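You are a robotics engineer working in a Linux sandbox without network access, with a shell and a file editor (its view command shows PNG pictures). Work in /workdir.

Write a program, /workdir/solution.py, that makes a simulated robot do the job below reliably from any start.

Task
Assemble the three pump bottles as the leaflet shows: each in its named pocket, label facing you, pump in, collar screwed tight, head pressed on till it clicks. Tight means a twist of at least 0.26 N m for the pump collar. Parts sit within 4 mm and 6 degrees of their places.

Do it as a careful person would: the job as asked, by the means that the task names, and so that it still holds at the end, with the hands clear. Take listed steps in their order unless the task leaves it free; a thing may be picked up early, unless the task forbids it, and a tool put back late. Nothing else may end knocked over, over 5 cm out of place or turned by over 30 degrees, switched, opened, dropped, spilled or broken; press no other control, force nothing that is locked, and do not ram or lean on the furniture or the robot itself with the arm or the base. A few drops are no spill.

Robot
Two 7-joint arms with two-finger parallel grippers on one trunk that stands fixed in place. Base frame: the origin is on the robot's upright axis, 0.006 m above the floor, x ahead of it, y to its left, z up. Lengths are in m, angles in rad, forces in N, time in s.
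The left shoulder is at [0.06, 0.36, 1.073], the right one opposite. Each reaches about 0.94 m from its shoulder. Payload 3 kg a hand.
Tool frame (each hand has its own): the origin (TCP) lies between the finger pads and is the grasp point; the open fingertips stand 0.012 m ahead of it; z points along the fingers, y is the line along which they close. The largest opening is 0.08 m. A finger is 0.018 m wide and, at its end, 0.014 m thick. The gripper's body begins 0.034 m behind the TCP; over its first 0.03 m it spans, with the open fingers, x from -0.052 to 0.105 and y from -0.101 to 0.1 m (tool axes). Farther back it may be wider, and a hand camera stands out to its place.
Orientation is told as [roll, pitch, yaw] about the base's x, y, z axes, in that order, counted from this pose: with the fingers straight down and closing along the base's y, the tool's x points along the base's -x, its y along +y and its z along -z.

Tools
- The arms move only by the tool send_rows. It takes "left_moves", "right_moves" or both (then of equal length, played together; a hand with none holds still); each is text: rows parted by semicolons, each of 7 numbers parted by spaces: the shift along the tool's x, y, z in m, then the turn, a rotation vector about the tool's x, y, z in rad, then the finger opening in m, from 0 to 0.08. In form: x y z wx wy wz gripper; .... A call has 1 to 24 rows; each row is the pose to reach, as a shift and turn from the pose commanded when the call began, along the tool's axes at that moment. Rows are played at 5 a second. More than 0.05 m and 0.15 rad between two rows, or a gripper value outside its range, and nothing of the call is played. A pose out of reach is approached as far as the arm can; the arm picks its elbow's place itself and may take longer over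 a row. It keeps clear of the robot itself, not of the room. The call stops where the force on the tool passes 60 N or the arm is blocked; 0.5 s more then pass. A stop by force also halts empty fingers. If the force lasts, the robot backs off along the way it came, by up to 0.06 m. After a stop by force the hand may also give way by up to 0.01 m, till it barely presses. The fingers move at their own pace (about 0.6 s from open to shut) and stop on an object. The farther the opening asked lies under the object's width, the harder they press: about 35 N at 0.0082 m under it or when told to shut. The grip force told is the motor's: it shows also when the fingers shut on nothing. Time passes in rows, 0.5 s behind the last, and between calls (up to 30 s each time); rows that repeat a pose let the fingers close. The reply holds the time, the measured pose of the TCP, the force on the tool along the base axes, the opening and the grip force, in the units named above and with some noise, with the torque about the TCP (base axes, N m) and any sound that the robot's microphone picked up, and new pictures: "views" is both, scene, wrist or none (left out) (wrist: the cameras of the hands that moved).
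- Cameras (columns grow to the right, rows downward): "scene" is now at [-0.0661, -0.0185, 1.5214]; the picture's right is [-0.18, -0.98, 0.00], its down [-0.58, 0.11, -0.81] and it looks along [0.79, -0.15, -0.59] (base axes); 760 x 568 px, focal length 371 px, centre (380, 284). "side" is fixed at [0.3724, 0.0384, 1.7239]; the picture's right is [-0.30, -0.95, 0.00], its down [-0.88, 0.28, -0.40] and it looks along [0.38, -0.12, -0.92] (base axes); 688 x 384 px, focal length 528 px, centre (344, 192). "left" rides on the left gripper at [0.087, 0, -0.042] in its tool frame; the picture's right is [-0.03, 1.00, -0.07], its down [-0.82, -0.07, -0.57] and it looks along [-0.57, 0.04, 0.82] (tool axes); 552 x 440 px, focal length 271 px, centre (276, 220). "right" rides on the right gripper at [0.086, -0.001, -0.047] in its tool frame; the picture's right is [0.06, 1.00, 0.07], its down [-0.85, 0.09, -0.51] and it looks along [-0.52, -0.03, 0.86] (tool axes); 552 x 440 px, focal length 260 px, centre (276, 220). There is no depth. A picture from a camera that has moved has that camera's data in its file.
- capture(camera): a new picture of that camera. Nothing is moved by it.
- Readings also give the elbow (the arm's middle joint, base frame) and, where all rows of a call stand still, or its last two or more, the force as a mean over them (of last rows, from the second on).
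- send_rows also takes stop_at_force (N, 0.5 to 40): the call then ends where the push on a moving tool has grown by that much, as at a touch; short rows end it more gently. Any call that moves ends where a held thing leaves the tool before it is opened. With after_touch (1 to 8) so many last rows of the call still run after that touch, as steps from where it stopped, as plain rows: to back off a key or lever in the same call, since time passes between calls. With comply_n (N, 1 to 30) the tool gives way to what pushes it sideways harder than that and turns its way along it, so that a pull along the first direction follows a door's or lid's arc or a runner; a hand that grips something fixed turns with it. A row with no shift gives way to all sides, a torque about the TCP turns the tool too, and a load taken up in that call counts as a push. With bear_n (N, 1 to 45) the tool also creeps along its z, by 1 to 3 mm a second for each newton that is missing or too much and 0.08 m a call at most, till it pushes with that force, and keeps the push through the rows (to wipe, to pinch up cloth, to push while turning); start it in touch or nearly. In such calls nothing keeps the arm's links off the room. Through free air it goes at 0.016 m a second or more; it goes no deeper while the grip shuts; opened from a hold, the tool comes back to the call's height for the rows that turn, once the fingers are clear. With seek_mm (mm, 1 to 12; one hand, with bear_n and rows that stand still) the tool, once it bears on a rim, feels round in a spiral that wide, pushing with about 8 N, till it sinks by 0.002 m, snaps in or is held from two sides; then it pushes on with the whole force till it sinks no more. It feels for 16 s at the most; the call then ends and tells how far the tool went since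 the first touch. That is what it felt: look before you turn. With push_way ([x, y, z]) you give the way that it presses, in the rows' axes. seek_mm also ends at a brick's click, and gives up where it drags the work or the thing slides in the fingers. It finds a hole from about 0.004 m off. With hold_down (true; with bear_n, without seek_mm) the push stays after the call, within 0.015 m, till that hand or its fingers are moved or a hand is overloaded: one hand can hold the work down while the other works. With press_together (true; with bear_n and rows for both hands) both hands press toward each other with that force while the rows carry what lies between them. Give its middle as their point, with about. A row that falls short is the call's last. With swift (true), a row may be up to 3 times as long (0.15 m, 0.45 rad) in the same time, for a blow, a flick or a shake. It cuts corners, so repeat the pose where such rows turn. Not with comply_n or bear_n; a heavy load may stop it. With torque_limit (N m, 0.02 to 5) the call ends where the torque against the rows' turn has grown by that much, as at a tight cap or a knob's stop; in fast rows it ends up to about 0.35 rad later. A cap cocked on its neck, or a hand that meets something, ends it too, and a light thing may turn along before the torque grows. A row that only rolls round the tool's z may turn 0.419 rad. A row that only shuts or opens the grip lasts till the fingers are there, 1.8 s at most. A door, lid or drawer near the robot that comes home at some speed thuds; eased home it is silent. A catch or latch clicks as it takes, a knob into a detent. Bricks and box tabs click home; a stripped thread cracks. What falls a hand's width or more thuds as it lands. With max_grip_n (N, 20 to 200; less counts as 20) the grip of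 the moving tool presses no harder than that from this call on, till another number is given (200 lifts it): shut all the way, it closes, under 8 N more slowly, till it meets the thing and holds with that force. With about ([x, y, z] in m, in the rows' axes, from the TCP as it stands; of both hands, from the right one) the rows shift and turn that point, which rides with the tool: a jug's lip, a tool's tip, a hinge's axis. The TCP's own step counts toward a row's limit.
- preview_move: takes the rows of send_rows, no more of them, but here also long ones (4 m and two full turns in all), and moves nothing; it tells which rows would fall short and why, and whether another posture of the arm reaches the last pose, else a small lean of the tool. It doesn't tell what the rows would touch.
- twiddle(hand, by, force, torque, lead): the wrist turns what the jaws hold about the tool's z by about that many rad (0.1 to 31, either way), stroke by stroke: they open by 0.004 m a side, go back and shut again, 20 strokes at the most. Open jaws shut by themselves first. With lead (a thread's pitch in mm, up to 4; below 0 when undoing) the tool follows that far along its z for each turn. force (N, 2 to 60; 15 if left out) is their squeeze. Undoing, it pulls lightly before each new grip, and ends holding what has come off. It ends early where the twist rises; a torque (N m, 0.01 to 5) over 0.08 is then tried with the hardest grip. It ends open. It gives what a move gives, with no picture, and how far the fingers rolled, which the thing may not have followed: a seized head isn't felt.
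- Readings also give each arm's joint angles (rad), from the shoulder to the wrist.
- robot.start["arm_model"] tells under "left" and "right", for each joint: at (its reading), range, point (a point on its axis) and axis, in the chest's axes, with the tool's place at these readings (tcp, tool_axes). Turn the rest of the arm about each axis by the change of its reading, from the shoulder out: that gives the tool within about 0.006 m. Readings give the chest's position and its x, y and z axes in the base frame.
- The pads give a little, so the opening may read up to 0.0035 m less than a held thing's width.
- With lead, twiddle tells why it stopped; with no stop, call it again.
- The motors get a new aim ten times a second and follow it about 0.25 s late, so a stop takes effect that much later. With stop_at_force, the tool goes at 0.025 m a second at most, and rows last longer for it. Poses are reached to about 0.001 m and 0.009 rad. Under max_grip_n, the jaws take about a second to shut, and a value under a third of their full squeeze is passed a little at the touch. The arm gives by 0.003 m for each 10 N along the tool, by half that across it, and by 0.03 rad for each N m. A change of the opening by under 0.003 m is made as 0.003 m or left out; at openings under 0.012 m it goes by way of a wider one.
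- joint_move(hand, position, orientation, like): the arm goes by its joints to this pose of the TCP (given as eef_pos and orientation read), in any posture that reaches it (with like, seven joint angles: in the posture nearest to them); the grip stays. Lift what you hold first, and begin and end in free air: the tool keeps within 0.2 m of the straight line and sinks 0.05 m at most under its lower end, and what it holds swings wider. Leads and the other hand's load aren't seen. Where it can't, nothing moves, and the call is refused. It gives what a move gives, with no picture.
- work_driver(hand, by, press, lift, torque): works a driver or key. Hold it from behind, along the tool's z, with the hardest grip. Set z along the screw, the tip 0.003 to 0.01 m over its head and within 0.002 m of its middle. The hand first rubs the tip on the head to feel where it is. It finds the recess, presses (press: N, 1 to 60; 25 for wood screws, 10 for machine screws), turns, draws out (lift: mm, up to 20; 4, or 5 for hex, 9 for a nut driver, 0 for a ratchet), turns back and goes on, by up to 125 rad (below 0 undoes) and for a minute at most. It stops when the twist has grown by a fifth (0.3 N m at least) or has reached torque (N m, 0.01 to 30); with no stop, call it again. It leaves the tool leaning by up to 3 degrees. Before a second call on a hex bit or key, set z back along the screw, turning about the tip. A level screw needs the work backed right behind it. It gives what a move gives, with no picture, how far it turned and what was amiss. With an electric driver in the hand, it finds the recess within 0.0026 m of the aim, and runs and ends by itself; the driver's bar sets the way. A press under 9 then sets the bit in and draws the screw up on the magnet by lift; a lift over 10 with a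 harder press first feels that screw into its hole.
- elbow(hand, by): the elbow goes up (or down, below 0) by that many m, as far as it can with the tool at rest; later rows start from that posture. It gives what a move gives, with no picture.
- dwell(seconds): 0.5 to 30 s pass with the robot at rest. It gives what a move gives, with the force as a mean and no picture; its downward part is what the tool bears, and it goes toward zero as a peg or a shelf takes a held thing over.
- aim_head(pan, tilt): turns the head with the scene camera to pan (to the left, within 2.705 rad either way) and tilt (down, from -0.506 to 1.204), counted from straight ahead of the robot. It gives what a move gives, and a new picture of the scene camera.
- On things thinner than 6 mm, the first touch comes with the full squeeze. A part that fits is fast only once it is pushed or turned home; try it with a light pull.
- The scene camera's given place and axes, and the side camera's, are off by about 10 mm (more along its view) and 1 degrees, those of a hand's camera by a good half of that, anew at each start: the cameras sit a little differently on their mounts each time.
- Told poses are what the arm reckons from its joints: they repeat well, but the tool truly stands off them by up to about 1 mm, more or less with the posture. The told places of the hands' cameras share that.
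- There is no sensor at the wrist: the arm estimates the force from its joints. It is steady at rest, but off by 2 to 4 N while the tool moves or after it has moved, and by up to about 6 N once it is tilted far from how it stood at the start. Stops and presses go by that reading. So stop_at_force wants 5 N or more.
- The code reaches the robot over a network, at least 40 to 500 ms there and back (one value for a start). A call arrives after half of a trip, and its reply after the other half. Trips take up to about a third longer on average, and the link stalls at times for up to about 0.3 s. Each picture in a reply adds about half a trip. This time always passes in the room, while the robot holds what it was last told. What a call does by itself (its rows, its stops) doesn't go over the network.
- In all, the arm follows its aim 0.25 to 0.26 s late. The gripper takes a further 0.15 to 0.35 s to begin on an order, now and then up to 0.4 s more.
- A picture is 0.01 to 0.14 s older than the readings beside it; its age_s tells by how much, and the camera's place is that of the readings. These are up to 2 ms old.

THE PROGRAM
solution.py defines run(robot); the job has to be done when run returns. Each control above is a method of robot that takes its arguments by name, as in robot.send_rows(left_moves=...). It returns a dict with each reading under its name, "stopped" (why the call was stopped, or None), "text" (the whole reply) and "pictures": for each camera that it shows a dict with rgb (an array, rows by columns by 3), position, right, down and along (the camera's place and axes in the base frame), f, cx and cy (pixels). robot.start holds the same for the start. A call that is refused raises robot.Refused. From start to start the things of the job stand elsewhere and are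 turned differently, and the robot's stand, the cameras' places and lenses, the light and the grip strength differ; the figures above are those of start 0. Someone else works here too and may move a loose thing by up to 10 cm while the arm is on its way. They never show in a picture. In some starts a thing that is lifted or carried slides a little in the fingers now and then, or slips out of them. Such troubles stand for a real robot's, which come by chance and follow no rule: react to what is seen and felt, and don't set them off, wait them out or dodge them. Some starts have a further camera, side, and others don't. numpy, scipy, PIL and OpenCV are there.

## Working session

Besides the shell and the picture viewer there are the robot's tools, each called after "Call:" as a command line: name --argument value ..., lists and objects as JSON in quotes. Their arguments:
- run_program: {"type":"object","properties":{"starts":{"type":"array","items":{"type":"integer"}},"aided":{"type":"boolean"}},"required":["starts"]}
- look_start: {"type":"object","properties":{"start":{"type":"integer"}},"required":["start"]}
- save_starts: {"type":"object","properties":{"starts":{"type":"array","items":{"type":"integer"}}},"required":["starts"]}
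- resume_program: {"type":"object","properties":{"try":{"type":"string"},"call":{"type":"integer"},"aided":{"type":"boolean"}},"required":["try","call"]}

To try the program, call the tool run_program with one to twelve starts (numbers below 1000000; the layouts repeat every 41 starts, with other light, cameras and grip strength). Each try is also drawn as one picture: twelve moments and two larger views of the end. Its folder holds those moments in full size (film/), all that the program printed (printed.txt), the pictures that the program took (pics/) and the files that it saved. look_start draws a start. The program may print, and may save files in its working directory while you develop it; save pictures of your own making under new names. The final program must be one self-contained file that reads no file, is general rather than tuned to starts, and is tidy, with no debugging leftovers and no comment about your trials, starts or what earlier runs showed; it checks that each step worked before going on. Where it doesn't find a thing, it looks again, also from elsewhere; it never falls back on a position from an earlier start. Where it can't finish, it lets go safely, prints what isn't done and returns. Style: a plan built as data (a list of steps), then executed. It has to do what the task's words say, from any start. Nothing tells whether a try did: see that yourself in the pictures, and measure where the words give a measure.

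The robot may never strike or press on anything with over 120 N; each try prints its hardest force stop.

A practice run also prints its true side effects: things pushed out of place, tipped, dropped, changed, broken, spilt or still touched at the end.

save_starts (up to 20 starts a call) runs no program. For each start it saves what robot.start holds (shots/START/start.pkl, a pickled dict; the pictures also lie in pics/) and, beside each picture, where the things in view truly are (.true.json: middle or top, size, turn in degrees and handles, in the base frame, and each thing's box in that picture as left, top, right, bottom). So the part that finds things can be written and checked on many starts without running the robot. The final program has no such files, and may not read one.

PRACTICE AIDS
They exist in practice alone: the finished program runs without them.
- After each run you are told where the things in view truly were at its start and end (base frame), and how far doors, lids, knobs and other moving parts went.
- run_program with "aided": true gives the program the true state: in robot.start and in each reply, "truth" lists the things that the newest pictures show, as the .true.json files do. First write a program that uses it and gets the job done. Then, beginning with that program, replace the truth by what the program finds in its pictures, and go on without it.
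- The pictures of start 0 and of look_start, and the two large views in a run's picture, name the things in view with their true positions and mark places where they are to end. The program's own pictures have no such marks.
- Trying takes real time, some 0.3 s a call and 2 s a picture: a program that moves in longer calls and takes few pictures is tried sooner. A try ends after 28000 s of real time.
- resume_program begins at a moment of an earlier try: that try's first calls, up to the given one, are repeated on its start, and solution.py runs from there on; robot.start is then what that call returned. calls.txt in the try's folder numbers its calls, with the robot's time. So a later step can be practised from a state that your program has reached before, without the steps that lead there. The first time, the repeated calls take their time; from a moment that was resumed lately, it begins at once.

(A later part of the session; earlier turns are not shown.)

View /workdir/view/a.png

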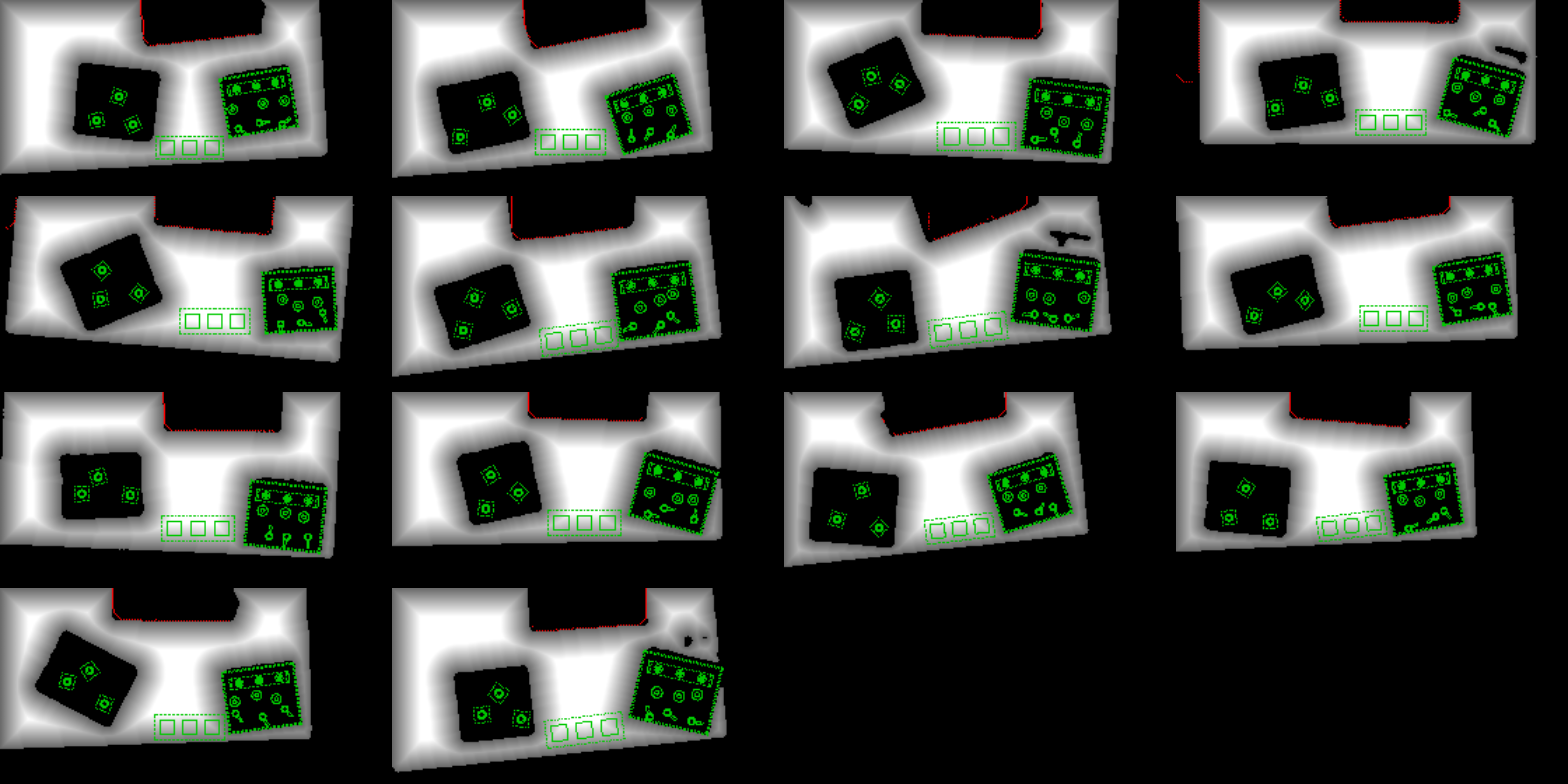

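```bash
cd /workdir && wc -l src/*.py && cat src/10_geometry.py src/15_shapes.py src/16_parts.py
```

```text
  103 src/10_geometry.py
  114 src/15_shapes.py
   40 src/16_parts.py
  166 src/20_arm.py
  194 src/30_vision.py
  199 src/40_bench.py
  207 src/50_plan.py
 1023 total
"""Assemble three pump bottles in a stone holder.

The holder is set down with its name plates toward the robot. Then, as on the leaflet, come the
bottles, the pumps, the collars and the heads. Everything is found with the hand cameras, by
fitting the outlines of the parts to the pictures. Lengths are in m, angles in rad.
"""
import functools
import itertools
from dataclasses import dataclass, field, replace

import cv2
import numpy as np
from scipy import ndimage
from scipy.spatial.transform import Rotation


class Trouble(Exception):
    """A step did not work; it may be tried again."""


class Slipped(Trouble):
    """The held thing has left the fingers."""


# ---------------------------------------------------------------- poses (4 x 4 matrices)

X, Y, Z = np.eye(3)


def pose(at=(0, 0, 0), turn=(0, 0, 0)):
    """The pose with this origin and this rotation vector."""
    result = np.eye(4)
    result[:3, :3] = cv2.Rodrigues(np.asarray(turn, float))[0]
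    result[:3, 3] = at
    return result


def upright(x, y, z, yaw=0.0):
    return pose((x, y, z), yaw * Z)


def shifted(frame, by):
    return pose(by) @ frame


def inverse(frame):
    return np.linalg.inv(frame)


def carry(frame, points):
    return np.asarray(points) @ frame[:3, :3].T + frame[:3, 3]


def turn_of(frame):
    return Rotation.from_matrix(frame[:3, :3]).as_rotvec()


def yaw_of(frame):
    return np.arctan2(frame[1, 0] - frame[0, 1], frame[0, 0] + frame[1, 1])


def tilt_of(frame):
    return np.arccos(np.clip(frame[2, 2], -1, 1))


def apart(first, second):
    """Horizontal distance of two poses."""
    return np.hypot(*(first[:2, 3] - second[:2, 3]))


def wrap(angle, period=2 * np.pi):
    return (angle + period / 2) % period - period / 2


def norm(vectors):
    return np.linalg.norm(vectors, axis=-1)


def unit(vectors):
    return vectors / np.maximum(norm(vectors), 1e-9)[..., None]


def dot(first, second):
    return np.sum(first * second, axis=-1)


def level(angle):
    """Horizontal unit vectors."""
    return np.stack([np.cos(angle), np.sin(angle), np.zeros_like(angle)], axis=-1)


def swing(start, end):
    """The shortest rotation vector from one unit vector to another."""
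    axis = np.cross(start, end)
    return unit(axis) * np.arctan2(norm(axis), start @ end)


FINGERS_DOWN = pose(turn=np.pi * Y)


def tool_pose(at, yaw=0.0, lean=0.0):
    """Fingers down at a point; a positive lean lowers the camera's side of the hand."""
    return pose(at, yaw * Z) @ pose(turn=-lean * Y) @ FINGERS_DOWN

# ---------------------------------------------------------------- shapes

PAINTS = ("plain", "black", "pale", "wood", "brass", "brown", "green", "blue")
EDGE = np.dtype([("point", float, 3), ("direction", float, 3), ("faces", float, (2, 3)), ("sharp", bool),
                 ("rounding", float), ("margin", float), ("paint", int)])


class Prism:
    """An upright convex prism: its planes and points along its edges. Without a paint, it isn't looked for."""

    def __init__(self, outline, low, high, paint, rounding=0.0, creases=True):
        foot, top = (np.column_stack([outline, np.full(len(outline), z)]) for z in (low, high))
        following = np.roll(np.arange(len(outline)), -1)
        sides = unit(np.cross(foot[following] - foot, Z))
        self.rounding = rounding
        self.normals = np.vstack([sides, Z, -Z])
        self.offsets = np.append(dot(sides, foot), [high, -low]) + rounding
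        self.centre = (foot + top).mean(axis=0) / 2
        self.radius = norm(top - self.centre).max() + rounding

        spacing = np.clip(self.radius / 8, 0.003, 0.008)
        margin = np.clip(0.4 * np.min(dot(sides, foot - self.centre) + rounding), self.radius / 14, 0.009)
        edges = []
        for this, then in enumerate(following):
            for start, end, face, sharp in ((foot[this], foot[then], -Z, creases),
                                            (top[this], top[then], Z, creases),
                                            (foot[then], top[then], sides[then], creases and len(outline) == 4)):
                count = int(norm(end - start) / spacing + 0.8)
                edges += [(start + (end - start) * (index + 0.5) / count, unit(end - start), (sides[this], face),
                           sharp, rounding, margin, PAINTS.index(paint) if paint else -1) for index in range(count)]
        self.edges = np.array(edges, EDGE)

    def distance(self, points):
        return np.max(points @ self.normals.T - self.offsets, axis=-1)

    def hides(self, eye, points):
        """Whether the lines from the eye to the points pass through the prism."""
        gap = self.normals @ eye - self.offsets + 0.0005 + 0.3 * self.rounding
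        rate = (points - eye) @ self.normals.T + 1e-12
        cut = -gap / rate
        return np.max(np.where(rate < 0, cut, 0), axis=1) < np.min(np.where(rate > 0, cut, 1), axis=1, initial=1)


def box(length, width, low, high, paint="plain", x=0.0, y=0.0, rounding=0.0):
    corners = np.array([(-1, -1), (1, -1), (1, 1), (-1, 1)]) * (length / 2 - rounding, width / 2 - rounding)
    return Prism(corners + (x, y), low + rounding, high - rounding, paint, rounding, high > low and not rounding)


def rod(radius, low, high, paint="plain"):
    circle = level(np.arange(24) * np.pi / 12)[:, :2]
    return Prism(1.005 * radius * circle, low, high, paint, creases=paint != "black")


class Shape:
    """Prisms that make up a body; period is the turn after which it looks the same."""

    def __init__(self, *prisms, period=2 * np.pi):
        self.prisms, self.period = prisms, period
        edges = np.concatenate([prism.edges for prism in prisms])
        self.edges = edges[edges["paint"] >= 0]
        points = edges["point"] + edges["rounding"][:, None] * edges["faces"].sum(axis=1)
        self.points = points[np.unique(np.round(points / 0.004), axis=0, return_index=True)[1]]
        self.grain = max(np.percentile(self.edges["margin"], 60), 0.003)

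    def yaws(self):
        """Turns close enough to each other for one of them to match any picture."""
        step = 2 * self.grain / norm(self.points[:, :2]).max()
        return np.linspace(0, self.period, int(self.period / min(step, 0.2)) + 1, endpoint=False)


@dataclass(eq=False)
class Thing:
    name: str
    shape: Shape
    pose: np.ndarray = field(default_factory=pose)
    scale: float = 1.0
    rests_on: object = None
    agreement: float = 0.0

    @property
    def at(self):
        return self.pose[:3, 3]

    def to_base(self, points):
        return carry(self.pose, self.scale * np.asarray(points))

    def to_own(self, points):
        return (points - self.at) @ self.pose[:3, :3] / self.scale

    def hides(self, eye, points):
        eye, points = self.to_own(eye), self.to_own(points)
        rays = unit(points - eye)
        hidden = np.zeros(len(points), bool)
        for prism in self.shape.prisms:
            toward = prism.centre - eye
            near = (rays @ toward) ** 2 > toward @ toward - prism.radius ** 2
            if near.any():
                hidden[near] |= prism.hides(eye, points[near])
        return hidden

    def outline(self, eye):
        """The edges that face the eye, in the base frame; only those on the silhouette keep their paint."""
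        edges = self.shape.edges
        rays = unit(self.to_own(eye) - edges["point"])
        facing = np.sum(dot(edges["faces"], rays[:, None]) > 0, axis=1)
        across = np.cross(edges["direction"], rays)
        shown = ((facing == 1) | ((facing == 2) & edges["sharp"])) & (norm(across) > 0.15)
        edges, across = edges[shown], unit(across[shown])
        outward = np.sign(dot(across, edges["faces"].sum(axis=1)))[:, None]
        edges["point"] = self.to_base(edges["point"] + edges["rounding"][:, None] * outward * across)
        edges["direction"] = outward * edges["direction"] @ self.pose[:3, :3].T
        edges["paint"] *= facing[shown] == 1
        return edges[~self.hides(eye, edges["point"])]

# ---------------------------------------------------------------- the kit and the hand
# Nominal sizes; the kit's true scale is measured. A part's front is its -y.

POCKET_PITCH, POCKET_FLOOR, HOLDER_TOP = 0.084, 0.010, 0.036
BOTTLE_TOP, STEM_TOP, TUBE_LENGTH = 0.116, 0.036, 0.108
TRAY_FLOOR, RACK_LINE, RACK_TOP, RACK_PITCH = 0.005, 0.065, 0.120, 0.075
COLLAR_LOOSE, COLLAR_TIGHT, THREAD_PITCH, HEAD_DEPTH = 0.0054, 0.013, 0.0033, 0.0086
COLOURS = ("brown", "green", "blue")
ROW, SIDES = (-1, 0, 1), (-1, 1)

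HOLDER = Shape(box(0.2596, 0.0916, 0.0007, HOLDER_TOP, "pale"),
               *(box(0.0533, 0.0533, HOLDER_TOP, HOLDER_TOP, "black", x=place * POCKET_PITCH) for place in ROW),
               period=np.pi)
BOTTLES = {colour: Shape(box(0.052, 0.052, 0, 0.1, colour, rounding=0.006), rod(0.0137, 0.1, 0.1155),
                         rod(0.0091, BOTTLE_TOP, BOTTLE_TOP, "black"), period=np.pi / 2) for colour in COLOURS}
PUMP = Shape(rod(0.0024, -TUBE_LENGTH, -0.04), rod(0.0075, -0.032, 0), rod(0.0134, 0, 0.002, "pale"),
             rod(0.0066, 0.002, 0.0188, "black"), rod(0.0054, 0.018, 0.027, "black"),
             rod(0.0034, 0.026, 0.0352, "black"), period=0)
COLLAR = Shape(rod(0.018, 0, 0.017, "brass"), rod(0.0071, 0.017, 0.017, "black"), period=0)
HEAD = Shape(rod(0.009, 0.001, 0.012, "black"), rod(0.0123, 0.012, 0.0212, "black"),
             box(0.008, 0.03, 0.0145, 0.0214, "black", y=-0.0228, rounding=0.0015))
PUMP_TRAY = Shape(box(0.27, 0.23, 0.0135, 0.0135, "wood"), box(0.22, 0.04, 0.114, RACK_TOP, "wood", y=RACK_LINE),
                  *(box(0.008, 0.04, TRAY_FLOOR, 0.114, x=side * 0.106, y=RACK_LINE) for side in SIDES),
                  *(box(0.005, 0.23, 0, 0.016, None, x=side * 0.1325) for side in SIDES),
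                  *(box(0.27, 0.005, 0, 0.016, None, y=side * 0.1125) for side in SIDES))

HAND_BODY = (box(0.044, 0.208, -0.100, -0.034), box(0.064, 0.07, -0.105, -0.06),
             box(0.032, 0.034, -0.080, -0.043, x=-0.036), box(0.04, 0.028, -0.085, -0.046, x=0.1),
             box(0.07, 0.028, -0.095, -0.070, x=0.055), box(0.06, 0.18, -0.135, -0.100),
             Prism(0.048 * level(np.arange(8) * np.pi / 4)[:, :2], -0.2, -0.105, "plain"))
HAND_CORNERS = np.array([(x, side * y, z) for side in SIDES for x, y, z in (
    (0.009, 0.03, 0.012), (-0.009, 0.03, 0.012), (0.022, 0.104, -0.034), (-0.022, 0.104, -0.034),
    (0.12, 0.014, -0.046), (-0.052, 0.017, -0.043))])


@functools.lru_cache(maxsize=None)
def fingers_at(opening):
    return [box(width, thickness, low, high, y=side * (opening + thickness) / 2) for side in SIDES
            for width, thickness, low, high in ((0.018, 0.015, -0.008, 0.012), (0.021, 0.027, -0.034, -0.008))]
```

```bash
cd /workdir && cat src/20_arm.py src/30_vision.py
```

```text
# ---------------------------------------------------------------- one arm

WIDE_OPEN = 0.08
ROWS_PER_CALL = 24
STILL = (np.zeros(3), np.zeros(3))


class Arm:
    """Moves one hand to poses in the base frame and knows what it can reach."""

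    def __init__(self, robot, side):
        self.robot, self.side, self.reply = robot, side, robot.start
        self.sign = 1 if side == "left" else -1
        self.home = tool_pose((0.42, 0.42 * self.sign, 1.1))
        self.opening = min(self.width, WIDE_OPEN)
        self.held = None
        self.held_pose = None

        model = robot.start["arm_model"][side]
        joints, tcp = np.array(model["point"]), np.array(model["tcp"])
        tool_z = np.array(model["tool_axes"])[2]
        self.shoulder = joints[0] + robot.start["chest position"]
        self.upper_arm = norm(joints[3] - joints[0])
        self.forearm = norm(joints[5] - joints[3])
        self.hand_length = (tcp - joints[5]) @ tool_z
        self.wrist_offset = norm(np.cross(tcp - joints[5], tool_z))
        self.roll_middle = self.sign * np.mean(model["range"][6])
        self.roll_span = np.ptp(model["range"][6]) / 2

        self.told_mount = inverse(self.pose) @ camera_pose(robot.start["pictures"][side])
        self.mount_error = np.zeros(6)
        self.balance = None

    def reading(self, name):
        return np.array(self.reply[f"{self.side}_{name}"], float)

    @property
    def pose(self):
        turn = Rotation.from_euler("xyz", self.reading("orientation")).as_rotvec()
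        return pose(self.reading("eef_pos"), turn) @ FINGERS_DOWN

    @property
    def width(self):
        return float(self.reading("width"))

    @property
    def mount(self):
        """The camera's pose in the tool frame."""
        return self.told_mount @ pose(self.mount_error[:3], self.mount_error[3:])

    def strain(self, poses):
        """How near tool poses are to the arm's limits, elbow up: 0 is easy, over 1 impossible."""
        tool_x, tool_y, tool_z, tcp = (poses[..., :3, column] for column in range(4))
        neck = tcp - self.hand_length * tool_z
        toward = self.shoulder - neck
        wrist = neck + self.wrist_offset * unit(toward - dot(toward, tool_z)[..., None] * tool_z)
        span = norm(wrist - self.shoulder)
        along = unit(wrist - self.shoulder)
        ahead = (span ** 2 + self.upper_arm ** 2 - self.forearm ** 2) / (2 * span)
        rise = np.sqrt(np.maximum(self.upper_arm ** 2 - ahead ** 2, 0))
        elbow = self.shoulder + ahead[..., None] * along + rise[..., None] * unit(Z - along[..., 2:] * along)
        roll = np.arctan2(dot(elbow - neck, tool_y), dot(elbow - neck, tool_x))
        bend = np.arccos(np.clip(dot(unit(neck - elbow), tool_z), -1, 1))
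        strains = [1 - (self.upper_arm + self.forearm - 0.004 - span) / 0.035,
                   1 - (span - 0.27) / 0.05,
                   1 - (self.roll_span - 0.25 - abs(wrap(roll - self.roll_middle))) / 0.6,
                   1 - (bend - 0.3) / 0.3]
        return np.maximum(np.max(strains, axis=0), 0)

    def attitude(self, frame):
        """Split a tool pose into its tilt and its yaw, the yaw unwound into the wrist's range."""
        tilt = swing(-Z, frame[:3, 2])
        yaw = yaw_of(pose(turn=-tilt) @ frame @ inverse(FINGERS_DOWN))
        middle = self.easy_yaw(frame[:3, 3])
        return tilt, middle + wrap(yaw - middle)

    def easy_yaw(self, at):
        """The yaw that leaves the wrist in the middle of its range."""
        return self.bearing(at) + self.roll_middle

    def bearing(self, at):
        return np.arctan2(at[1] - self.shoulder[1], at[0] - self.shoulder[0])

    def line(self, start, goal, step=0.04, turn=0.14):
        """Poses along a straight line, turning the way that the wrist allows."""
        (tilt0, yaw0), (tilt1, yaw1) = self.attitude(start), self.attitude(goal)
        shift = goal[:3, 3] - start[:3, 3]
        angle = np.hypot(abs(yaw1 - yaw0) + norm(np.cross(tilt0, tilt1)) / 2, norm(tilt1 - tilt0))
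        count = max(1, int(np.ceil(max(norm(shift) / step, angle / turn))))
        return [pose(start[:3, 3] + part * shift, tilt0 + part * (tilt1 - tilt0))
                @ tool_pose((0, 0, 0), yaw0 + part * (yaw1 - yaw0))
                for part in np.arange(1, count + 1) / count]

    def lines(self, corners, step=0.04, turn=0.14):
        return [each for start, goal in zip(corners, corners[1:]) for each in self.line(start, goal, step, turn)]

    def send(self, rows, **options):
        """Play rows of (shift, turn) in the tool's axes; returns why they stopped, or None."""
        text = "; ".join(" ".join(f"{value:.5f}" for value in (*shift, *turn, self.opening))
                         for shift, turn in rows)
        try:
            self.reply = self.robot.send_rows(**{f"{self.side}_moves": text}, **options)
        except self.robot.Refused as refusal:
            raise Trouble(f"a move was refused ({refusal})") from refusal
        if self.held is not None:
            held = self.held
            held.pose = self.pose @ self.held_pose
            if self.width < 0.002 or self.reading("finger_force") < 3:
                self.held = None
                raise Slipped(f"the {held.name} slipped out of the fingers")
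        return self.reply["stopped"]

    def play(self, poses, **options):
        while poses:
            back = inverse(self.pose)
            rows = [((back @ each)[:3, 3], turn_of(back @ each)) for each in poses[:ROWS_PER_CALL]]
            rows = rows[:1] + list(itertools.takewhile(lambda row: norm(row[1]) < 2.9, rows[1:]))
            poses = poses[len(rows):]
            stopped = self.send(rows, **options)
            if stopped:
                return stopped
        return None

    def is_at(self, goal, within=0.008):
        error = inverse(goal) @ self.pose
        return norm(error[:3, 3]) < within and norm(turn_of(error)) < 10 * within

    def move(self, *goals, step=0.04):
        """Go through free air by straight lines."""
        stopped = self.play(self.lines((self.pose, *goals), step))
        if stopped or not self.is_at(goals[-1]):
            raise Trouble(f"the {self.side} hand did not get to its place ({stopped or 'it fell short'})")

    def settle(self, goal):
        """Go to a pose nearby and take out what is left of the error."""
        for _ in range(3):
            if not self.is_at(goal, 0.0004):
                self.move(goal, step=0.01)

    def feel(self, goal, force=8, step=0.005):
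        """Go toward a pose till the hand touches something; tells whether it did."""
        return bool(self.play(self.line(self.pose, goal, step), stop_at_force=force))

    def seek(self, force, width_mm):
        """Bear down and feel round for a hole."""
        down = [float(value) for value in -self.pose[2, :3]]
        self.send([STILL] * 4, bear_n=force, seek_mm=width_mm, push_way=down)

    def fingers(self, opening):
        self.opening = float(np.clip(opening, 0, WIDE_OPEN))
        self.send([STILL])

    def keep_elbow_up(self):
        sag = self.shoulder[2] + 0.08 - self.reading("elbow")[2]
        if sag > 0 and self.strain(self.pose) < 0.2:
            self.reply = self.robot.elbow(hand=self.side, by=float(sag + 0.1))

    def picture(self):
        return View(self, self.robot.capture(camera=self.side)["pictures"][self.side])


def camera_pose(picture):
    axes = np.stack([picture["right"], picture["down"], picture["along"]], axis=1)
    return pose(picture["position"], Rotation.from_matrix(axes).as_rotvec())

# ---------------------------------------------------------------- pictures

TABLE_GREEN = np.float32([108, 126, 100])


def ramp(values, none, full):
    return np.clip((values - none) / (full - none), 0, 1)


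def tints(colours):
    """How much redder and how much bluer than green the colours are, and how light."""
    red, green, blue = np.moveaxis(np.log((np.maximum(colours, 0) + 8) / 108), -1, 0)
    return red - green, blue - green, np.maximum(np.maximum(red, green), blue)


def paints_of(colours):
    """How much the colours look like each of the paints; a difference of 1 is a clear one."""
    red, blue, light = tints(colours)
    lit, brown = ramp(light, -1.0, -0.25), ramp(red + 0.25 * blue, 0.25, 0.5)
    likeness = {"plain": 0 * lit, "black": -light / 0.7, "brown": brown,
                "pale": lit * ramp(red, -0.15, -0.03) * ramp(np.hypot(red, blue), 0.55, 0.25),
                "wood": lit * ramp(red, 0.0, 0.12) * ramp(red - blue, 0.25, 0.5),
                "brass": (1 - brown) * ramp(red, -0.15, 0.0) * ramp(blue, -0.35, -1.0),
                "green": ramp(red, -0.2, -0.42) * ramp(blue, 0.0, -0.15),
                "blue": ramp(red, 0.05, -0.2) * ramp(blue, 0.0, 0.3)}
    return np.stack([likeness[paint] for paint in PAINTS], axis=-1)


def table_colour(image):
    """The colour of the table, which is the greenest large thing in an overview."""
    red, _, light = tints(image)
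    lit = light > np.percentile(light, 30)
    return np.median(image[lit & (red < np.percentile(red[lit], 20))], axis=0)


class View:
    """A picture of a hand camera, and where it was taken."""

    def __init__(self, arm, picture):
        self.arm = arm
        self.tool = camera_pose(picture) @ inverse(arm.told_mount)
        self.focal, self.middle = picture["f"], np.array([picture["cx"], picture["cy"]]) - 0.5
        self.image = cv2.GaussianBlur(np.float32(picture["rgb"]), (0, 0), 0.7)
        if arm.balance is None:
            arm.balance = TABLE_GREEN / table_colour(self.image)
        self.image *= arm.balance
        self.clear = np.pad(np.ones(self.image.shape[:2], np.uint8)[3:-3, 3:-3], 3)
        for prism in fingers_at(round(arm.width, 3)):
            pixels = self.project(carry(self.tool, prism.centre + 1.12 * (prism.edges["point"] - prism.centre)))
            cv2.fillConvexPoly(self.clear, cv2.convexHull(np.int32(pixels)), 0)
        self.paints = np.where(self.clear[..., None], paints_of(self.image), np.nan).astype(np.float32)

    @property
    def camera(self):
        return self.tool @ self.arm.mount

    @property
    def eye(self):
        return self.camera[:3, 3]

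    def project(self, points):
        local = carry(inverse(self.camera), points)
        return self.focal * local[..., :2] / np.maximum(local[..., 2:], 1e-3) + self.middle

    def cells(self, pixels):
        """Row and column of pixels; those outside the picture fall on its masked border."""
        return tuple(np.clip(pixels[..., 1 - axis] + 0.5, 0, size - 1).astype(int)
                     for axis, size in enumerate(self.clear.shape))

    def colours(self, points):
        return self.image[self.cells(self.project(points))]

    def sees(self, points, things):
        seen, eye = self.clear[self.cells(self.project(points))] > 0, self.eye
        for thing in things:
            if seen.any():
                seen[seen] = ~thing.hides(eye, points[seen])
        return seen

    def edges(self, thing, things):
        """The part of a thing's outline that is in view."""
        edges = thing.outline(self.eye)
        return edges[self.sees(edges["point"], [other for other in things if other.name != thing.name])]

    def across(self, points, directions):
        """Pixels of points on edges, and the picture's directions across the edges."""
        pixels = self.project(points)
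        return pixels, unit(self.project(points + 1e-4 * directions) - pixels)[..., ::-1] * (1, -1)

    def nearest_steps(self, pixels, normals, spread):
        """How far along each normal the likeliest step of colour lies, and how clear it is."""
        offsets = np.arange(-np.ceil(2.5 * spread) - 1.5, np.ceil(2.5 * spread) + 1.6, 0.5)
        profiles = cv2.remap(self.image, np.float32(pixels[:, None] + offsets[:, None] * normals[:, None]), None,
                             cv2.INTER_CUBIC, borderMode=cv2.BORDER_REPLICATE)
        slopes = norm(profiles[:, 2:] - profiles[:, :-2]) / np.sqrt(4 * profiles.mean(axis=(1, 2)) + 40)[:, None]
        before, peak, after = slopes[:, :-2], slopes[:, 1:-1], slopes[:, 2:]
        places = offsets[2:-2] + 0.25 * (after - before) / np.maximum(2 * peak - before - after, 1e-6)
        merit = np.where((peak >= before) & (peak > after), peak * np.exp(-0.5 * (offsets[2:-2] / spread) ** 2), 0)
        best = np.arange(len(pixels)), merit.argmax(axis=1)
        return np.where(merit[best] > 0, places[best], 0), merit[best] ** 2 / (merit[best] ** 2 + 1)

    def contrasts(self, edges, shifts=np.zeros(3), narrow=1.0):
        """For shifted edges, how much more of their paint lies just inside them than just outside."""
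        outward = narrow * edges["margin"][:, None] * unit(np.cross(edges["direction"], self.eye - edges["point"]))
        inner, outer = (self.paints[(*self.cells(self.project(edges["point"] + side * outward + shifts[..., None, :])),
                                     edges["paint"])] for side in SIDES)
        return np.clip(np.nan_to_num(inner - outer), -1, 1)


def fit(moving, views, things, slack, shared=(0, 0), mounts=(0, 0), spreads=(4, 3, 2, 1.5, 1, 1), guides=None):
    """Move things till their outlines lie on the pictures' edges, or on those of their guides.

    slack tells how far each may be off (x, y, z and the turns about them), shared the same for
    their common height and scale, and mounts for the cameras' shift and turn on the hands.
    """
    arms = list(dict.fromkeys(view.arm for view in views))
    slacks = np.concatenate([shared, np.tile(slack, len(moving)), np.tile(np.repeat(mounts, 3), len(arms))])
    gone = np.concatenate([np.zeros(2 + 6 * len(moving)), *(arm.mount_error for arm in arms)])
    outlines, first_cameras = {}, {view: view.camera for view in views}
    for count, spread in enumerate(spreads):
        matrix, pull = np.eye(len(slacks)), -gone / np.where(slacks > 0, slacks, np.inf)
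        for thing, view in guides or itertools.product(moving, views):
            if count % 3 == 0:
                edges = view.edges(thing, things)
                outlines[thing, view] = thing.to_own(edges["point"]), edges["direction"]
            own_points, directions = outlines[thing, view]
            if len(own_points) < 6:
                continue
            points, camera = thing.to_base(own_points), view.camera
            pixels, normals = view.across(points, directions)
            if guides:
                aims = carry(camera @ inverse(first_cameras[view]), guides[thing, view].to_base(own_points))
                misses, weights = dot(view.project(aims) - pixels, normals), 1
            else:
                misses, weights = view.nearest_steps(pixels, normals, spread)
            local, levers = carry(inverse(camera), points), points - thing.at
            seen_rate = np.column_stack([view.focal * normals, dot(view.middle - pixels, normals)]) / local[:, 2:]
            rate = seen_rate @ camera[:3, :3].T
            first, mount = 2 + 6 * moving.index(thing), 2 + 6 * (len(moving) + arms.index(view.arm))
            columns = np.r_[0:2, first:first + 6, mount:mount + 6]
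            rates = slacks[columns] * np.column_stack([rate[:, 2], dot(rate, levers), rate, np.cross(levers, rate),
                                                       -seen_rate, -np.cross(local, seen_rate)])
            weights = weights / (0.25 * spread ** 2 + misses ** 2)
            matrix[np.ix_(columns, columns)] += (rates.T * weights) @ rates
            pull[columns] += (rates.T * weights) @ misses
        change = slacks * np.linalg.solve(matrix, pull)
        gone += change
        twists = change[2:].reshape(-1, 6)
        for thing, twist in zip(moving, twists):
            thing.pose = pose(thing.at + twist[:3] + change[0] * Z, twist[3:]) @ shifted(thing.pose, -thing.at)
            thing.scale *= 1 + change[1]
        for arm, twist in zip(arms, twists[len(moving):]):
            arm.mount_error = arm.mount_error + twist


def agreement(thing, views, things):
    """How well the pictures show a thing at its pose, from 0 to 1."""
    steps, contrasts = [], []
    for view in views:
        edges = view.edges(thing, things)
        if len(edges):
            steps.extend(view.nearest_steps(*view.across(edges["point"], edges["direction"]), 1)[1])
            contrasts.extend(view.contrasts(edges[edges["paint"] > 0], narrow=0.6))
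    return sum(steps) / (len(steps) + 5) * np.sqrt(max(sum(contrasts), 0) / (len(contrasts) + 5))


def search(thing, views, things, stances, reach, slack, tries=3):
    """Sightings of a thing within a horizontal reach of some poses, the best first."""
    count = int(np.ceil(reach / thing.shape.grain))
    steps = thing.shape.grain * np.arange(-count, count + 1)
    shifts = steps[:, None, None] * X + steps[:, None] * Y
    strips = np.array_split(np.arange(len(steps)), int(np.ceil(reach / 0.08)))
    scores = np.zeros((len(stances), len(steps), len(steps)))
    for (index, stance), view, rows, columns in itertools.product(enumerate(stances), views, strips, strips):
        tile = np.ix_(rows, columns)
        middle = shifts[tile].mean(axis=(0, 1))
        edges = replace(thing, pose=shifted(stance, middle)).outline(view.eye)
        edges = edges[edges["paint"] > 0]
        edges = edges[np.linspace(0, len(edges) - 1, 40).astype(int)]
        scores[index][tile] += view.contrasts(edges, shifts[tile] - middle).mean(axis=-1)
    best = scores.max(axis=0)
    peaks = np.argwhere((best == ndimage.maximum_filter(best, 5)) & (best > 0.25 * best.max()))
    sightings = []
    for peak in sorted(peaks, key=lambda peak: -best[tuple(peak)])[:tries]:
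        around = norm(shifts - shifts[tuple(peak)]) < 2 * thing.shape.grain
        nearby = scores[:, around]
        guesses = [replace(thing, pose=shifted(stances[index], shifts[around][nearby[index].argmax()]))
                   for index in np.argsort(-nearby.max(axis=1))[:6]]
        for guess in guesses:
            fit([guess], views, things, slack, spreads=(6, 5, 4, 3, 3, 2, 1.5, 1, 1))
            guess.agreement = agreement(guess, views, things)
        sightings.append(max(guesses, key=lambda guess: guess.agreement))
    return sorted(sightings, key=lambda sighting: -sighting.agreement)
```

```bash
cd /workdir && cat src/40_bench.py
```

```text
# ---------------------------------------------------------------- what is known of the table

SEEN = 0.36
STANDING = (0.02, 0.02, 0, 0, 0, 0.3)
FLOATING = (0.03, 0.03, 0.02, 0, 0, 0.3)
MOUNT_SLACK = (0.005, 0.007)
CELL = 0.005
GROUND = np.stack(np.meshgrid(np.arange(0.4, 1.1, CELL), np.arange(-0.6, 0.8, CELL), 0, indexing="ij"), -1)[:, :, 0]


def ground_cells(points):
    cells = np.round((points[..., :2] - GROUND[0, 0, :2]) / CELL).astype(int)
    return tuple(np.clip(cells[..., axis], 0, GROUND.shape[axis] - 1) for axis in range(2))


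def front_grid(xs, zs, depth):
    """Points on a thing's front, in its own frame, row by row."""
    return np.array([[(x, -depth, z) for x in xs] for z in zs])


class Bench:
    """Where the things are, and where there is room."""

    def __init__(self):
        self.things, self.table, self.scale = [], 0.0, 1.0
        self.holder = self.tray = None
        self.order = COLOURS
        self.room = np.zeros(GROUND.shape[:2])
        self.backdrop = np.zeros((0, 3))

    def named(self, name):
        return next(thing for thing in self.things if thing.name == name)

    def load(self, thing):
        """Everything that rests on a thing."""
        direct = [other for other in self.things if other.rests_on is thing]
        return direct + [more for other in direct for more in self.load(other)]

    def move(self, thing, to):
        change = to @ inverse(thing.pose)
        for each in (thing, *self.load(thing)):
            each.pose = change @ each.pose

    def add(self, names, shape, views, at, reach, rests_on=None):
        """Find so many standing things of a shape around a point."""
        sample = Thing(names[0], shape, scale=self.scale, rests_on=rests_on)
        stances = [upright(*at, yaw) for yaw in shape.yaws()]
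        found = []
        for seen in search(sample, views, self.things, stances, reach, FLOATING, tries=3 * len(names) + 1):
            if seen.agreement > 0.7 * SEEN and all(apart(seen.pose, other.pose) > 0.02 for other in found):
                found.append(seen)
        if len(found) < len(names):
            raise Trouble(f"the {names[len(found)]} is not to be seen")
        found = [replace(seen, name=name, pose=upright(*seen.at[:2], at[2], yaw_of(seen.pose)))
                 for seen, name in zip(found, names)]
        self.things += found
        return found

    def find_holder(self, views):
        stances = [upright(0.77, 0.1, height, yaw) for height in (0.70, 0.74, 0.78) for yaw in HOLDER.yaws()]
        sightings = [seen for view in views[1:-1]
                     for seen in search(Thing("holder", HOLDER), [view], [], stances, 0.24, FLOATING, tries=2)]
        self.holder = max(sightings, key=lambda seen: seen.agreement, default=None)
        if self.holder is None or self.holder.agreement < SEEN:
            raise Trouble("the holder is not to be seen")
        self.things = [self.holder]
        self.calibrate(views, 0.06)

    def find_parts(self, left_views, right_views):
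        (x, y, _), floor = self.holder.at, self.table + TRAY_FLOOR * self.scale
        for colour in COLOURS:
            self.add([f"{colour} bottle"], BOTTLES[colour], left_views, (x - 0.05, y + 0.3, floor), 0.3)
        ordinals = ("first", "second", "third")
        pumps = self.add([f"{which} pump" for which in ordinals], PUMP, right_views,
                         (x, y - 0.3, self.table + RACK_TOP * self.scale), 0.24)
        right, middle, left = sorted((pump.at for pump in pumps), key=lambda at: at[1])
        if norm(left + right - 2 * middle) > 0.02:
            raise Trouble("the pumps are not to be seen in their rack")
        rack = upright(*middle[:2], self.table, np.arctan2(*(right - left)[1::-1]))
        self.tray = Thing("pump tray", PUMP_TRAY, rack @ pose(-RACK_LINE * self.scale * Y), self.scale)
        self.things.append(self.tray)
        for pump in pumps:
            pump.rests_on = self.tray
        for name, shape in (("collar", COLLAR), ("head", HEAD)):
            self.add([f"{which} {name}" for which in ordinals], shape, right_views,
                     self.tray.to_base((0, -0.03, TRAY_FLOOR)), 0.14, self.tray)

    def calibrate(self, views, reach):
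        """Fit the things, their scale, the table's height and the cameras' mounts to all views at once."""
        guides = {}
        for thing, view in itertools.product(self.things, views):
            if thing is not self.tray and len(view.edges(thing, self.things)) > 0.6 * len(thing.outline(view.eye)):
                for seen in search(thing, [view], self.things, [thing.pose], reach, FLOATING, tries=2)[:1]:
                    if seen.agreement > SEEN:
                        guides[thing, view] = seen
        if len({view for _, view in guides}) < len(views) / 2:
            raise Trouble("the pictures do not agree")
        fit(self.things, views, self.things, STANDING, (0.05, 0.1), MOUNT_SLACK, (30, 20, 10, 6, 4, 3), guides)
        fit(self.things, views, self.things, STANDING, (0.01, 0.02), MOUNT_SLACK)
        self.table, self.scale = self.holder.at[2], self.holder.scale

    def set_height(self, table, views):
        """Take the table's height from a touch, and fit the cameras' mounts to that."""
        for share in (0.5, 1):
            rise = share * (table - self.table)
            self.table += rise
            for thing in self.things:
                thing.pose = shifted(thing.pose, rise * Z)
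            fit(self.things, views, self.things, STANDING, (0, 0.02), MOUNT_SLACK)
        self.scale = self.holder.scale

    def map_table(self, views):
        """Note how much bare table there is around each spot, and what stands behind the work."""
        points = (GROUND + self.table * Z).reshape(-1, 3)
        looks, green, wood = np.zeros((3, len(points)))
        table_red, table_blue, _ = tints(TABLE_GREEN)
        for view in views:
            seen, colours = view.sees(points, self.things), view.colours(points)
            red, blue, _ = tints(colours)
            looks += seen
            green += seen & (abs(red - table_red + 0.02) < 0.09) & (abs(blue - table_blue + 0.03) < 0.15)
            wood += seen & (red - blue > 0.3) & (red > 0.05)
        under = [(abs(thing.to_own(points)[:, :2]) < thing.shape.points[:, :2].max(axis=0) + rim).all(axis=1)
                 for thing, rim in ((self.holder, 0.008), (self.tray, 0.002), (self.holder, 0.05))]
        bare = (green > 0.45 * looks) | under[0] | (under[2] & (looks == 0))
        bare = ndimage.median_filter(bare.reshape(self.room.shape), 5)
        self.room = CELL * ndimage.distance_transform_edt(np.pad(bare & ~under[1].reshape(bare.shape), 1))[1:-1, 1:-1]
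        low = bare | ((green + wood > 0.4 * looks) | under[1]).reshape(bare.shape)
        behind = ndimage.binary_opening(~low & (GROUND[..., 0] > self.holder.at[0]), iterations=5)
        behind = np.logical_or.accumulate(ndimage.binary_propagation(behind & (GROUND[..., 0] > 1.0), mask=behind))
        face = GROUND[behind & ~ndimage.binary_erosion(behind, border_value=1)][::2]
        self.backdrop = np.vstack([face + (self.table + height) * Z for height in np.arange(0.03, 0.28, 0.03)])

    def face_tints(self, thing, turn, grid, views):
        """For each view that shows a side of a thing: how squarely it does, and the tints on a grid there."""
        side = replace(thing, pose=thing.pose @ pose(turn=turn * Z))
        points = side.to_base(grid)
        for view in views:
            facing = unit(points.mean(axis=(0, 1)) - view.eye) @ side.pose[:3, 1]
            if facing > 0.25 and view.sees(points.reshape(-1, 3), self.things).all():
                yield facing, np.array(tints(view.colours(points)))

    def read_label(self, bottle, views):
        """Evidence for the label on each of a bottle's sides: above 0 it is there, at 0 the side is unseen."""
        grid = front_grid(np.linspace(-0.015, 0.015, 7), (0.030, 0.041, 0.083, 0.093), 0.026)
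        evidence = np.zeros(4)
        for side in range(4):
            for facing, (_, _, light) in self.face_tints(bottle, side * np.pi / 2, grid, views):
                lighter = min(np.median(light[1] - light[0]), np.median(light[2] - light[3]))
                evidence[side] += facing * np.clip(lighter / 0.08 - 1, -1, 2)
        return evidence

    def read_plates(self, views):
        """Evidence for the name plates on the holder's front and back, with the order of their colours."""
        grid = front_grid(POCKET_PITCH * (np.arange(36) / 12 - 1.5 + 1 / 24), (0.015, 0.024, 0.031), 0.046)
        hues = {"brown": (0.8, -0.3), "green": (-0.8, -0.5), "blue": (-0.4, 0.9)}
        orders = list(itertools.permutations(COLOURS))
        evidence = np.zeros((2, len(orders)))
        for side in range(2):
            for facing, tint in self.face_tints(self.holder, side * np.pi, grid, views):
                plates = np.median((tint[:2, :2].mean(axis=1) - tint[:2, 2]).reshape(2, 3, 12)[..., 2:-2], axis=-1).T
                match = np.array([np.sum((plates - plates.mean(axis=0)) * [hues[colour] for colour in order])
                                  for order in orders])
                evidence[side] += facing * np.maximum(match / 0.1 - 1, -1)
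        return evidence.max(axis=1), orders[evidence.max(axis=0).argmax()]

    def spot(self, thing, views, reach):
        """Look for a thing around where it is believed to be; tells whether it was found."""
        rivals = [other for other in self.things if other is not thing and other.shape.period == thing.shape.period
                  and other.name.split()[-1] == thing.name.split()[-1]]
        turns = wrap(thing.shape.yaws(), thing.shape.period or 1)
        slack = np.multiply(STANDING, (1, 1, 1, 1, 1, thing.shape.period > 0))
        for seen in search(thing, views, self.things, [thing.pose @ pose(turn=turn * Z) for turn in turns], reach, slack,
                           tries=2 if reach < 0.03 else 6):
            if seen.agreement > SEEN and all(apart(seen.pose, rival.pose) > 0.015 for rival in rivals):
                self.move(thing, seen.pose)
                thing.agreement = seen.agreement
                return True
        return False

    def clearance(self, poses, opening, ignored=(), held=None):
        """For each tool pose, the least distance of the hand and of what it holds from everything else."""
        points = np.vstack([self.backdrop] + [thing.to_base(thing.shape.points)
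                                              for thing in self.things if thing not in ignored])
        bodies = [(pose(), 1.0, (*HAND_BODY, *fingers_at(round(opening, 3))))]
        if held is not None:
            bodies.append((held.pose, held.scale, held.shape.prisms))
        gaps = []
        for tool in poses:
            gap = min(0.05, 0.008 + carry(tool, HAND_CORNERS)[:, 2].min() - self.table - TRAY_FLOOR)
            near = points[norm(points - tool[:3, 3]) < 0.25]
            for offset, scale, prisms in bodies:
                own = carry(inverse(tool @ offset), near) / scale
                for prism in prisms:
                    close = own[norm(own - prism.centre) < prism.radius + 0.025]
                    gap = min(gap, scale * prism.distance(close).min(initial=1))
            gaps.append(gap)
        return np.array(gaps)
```

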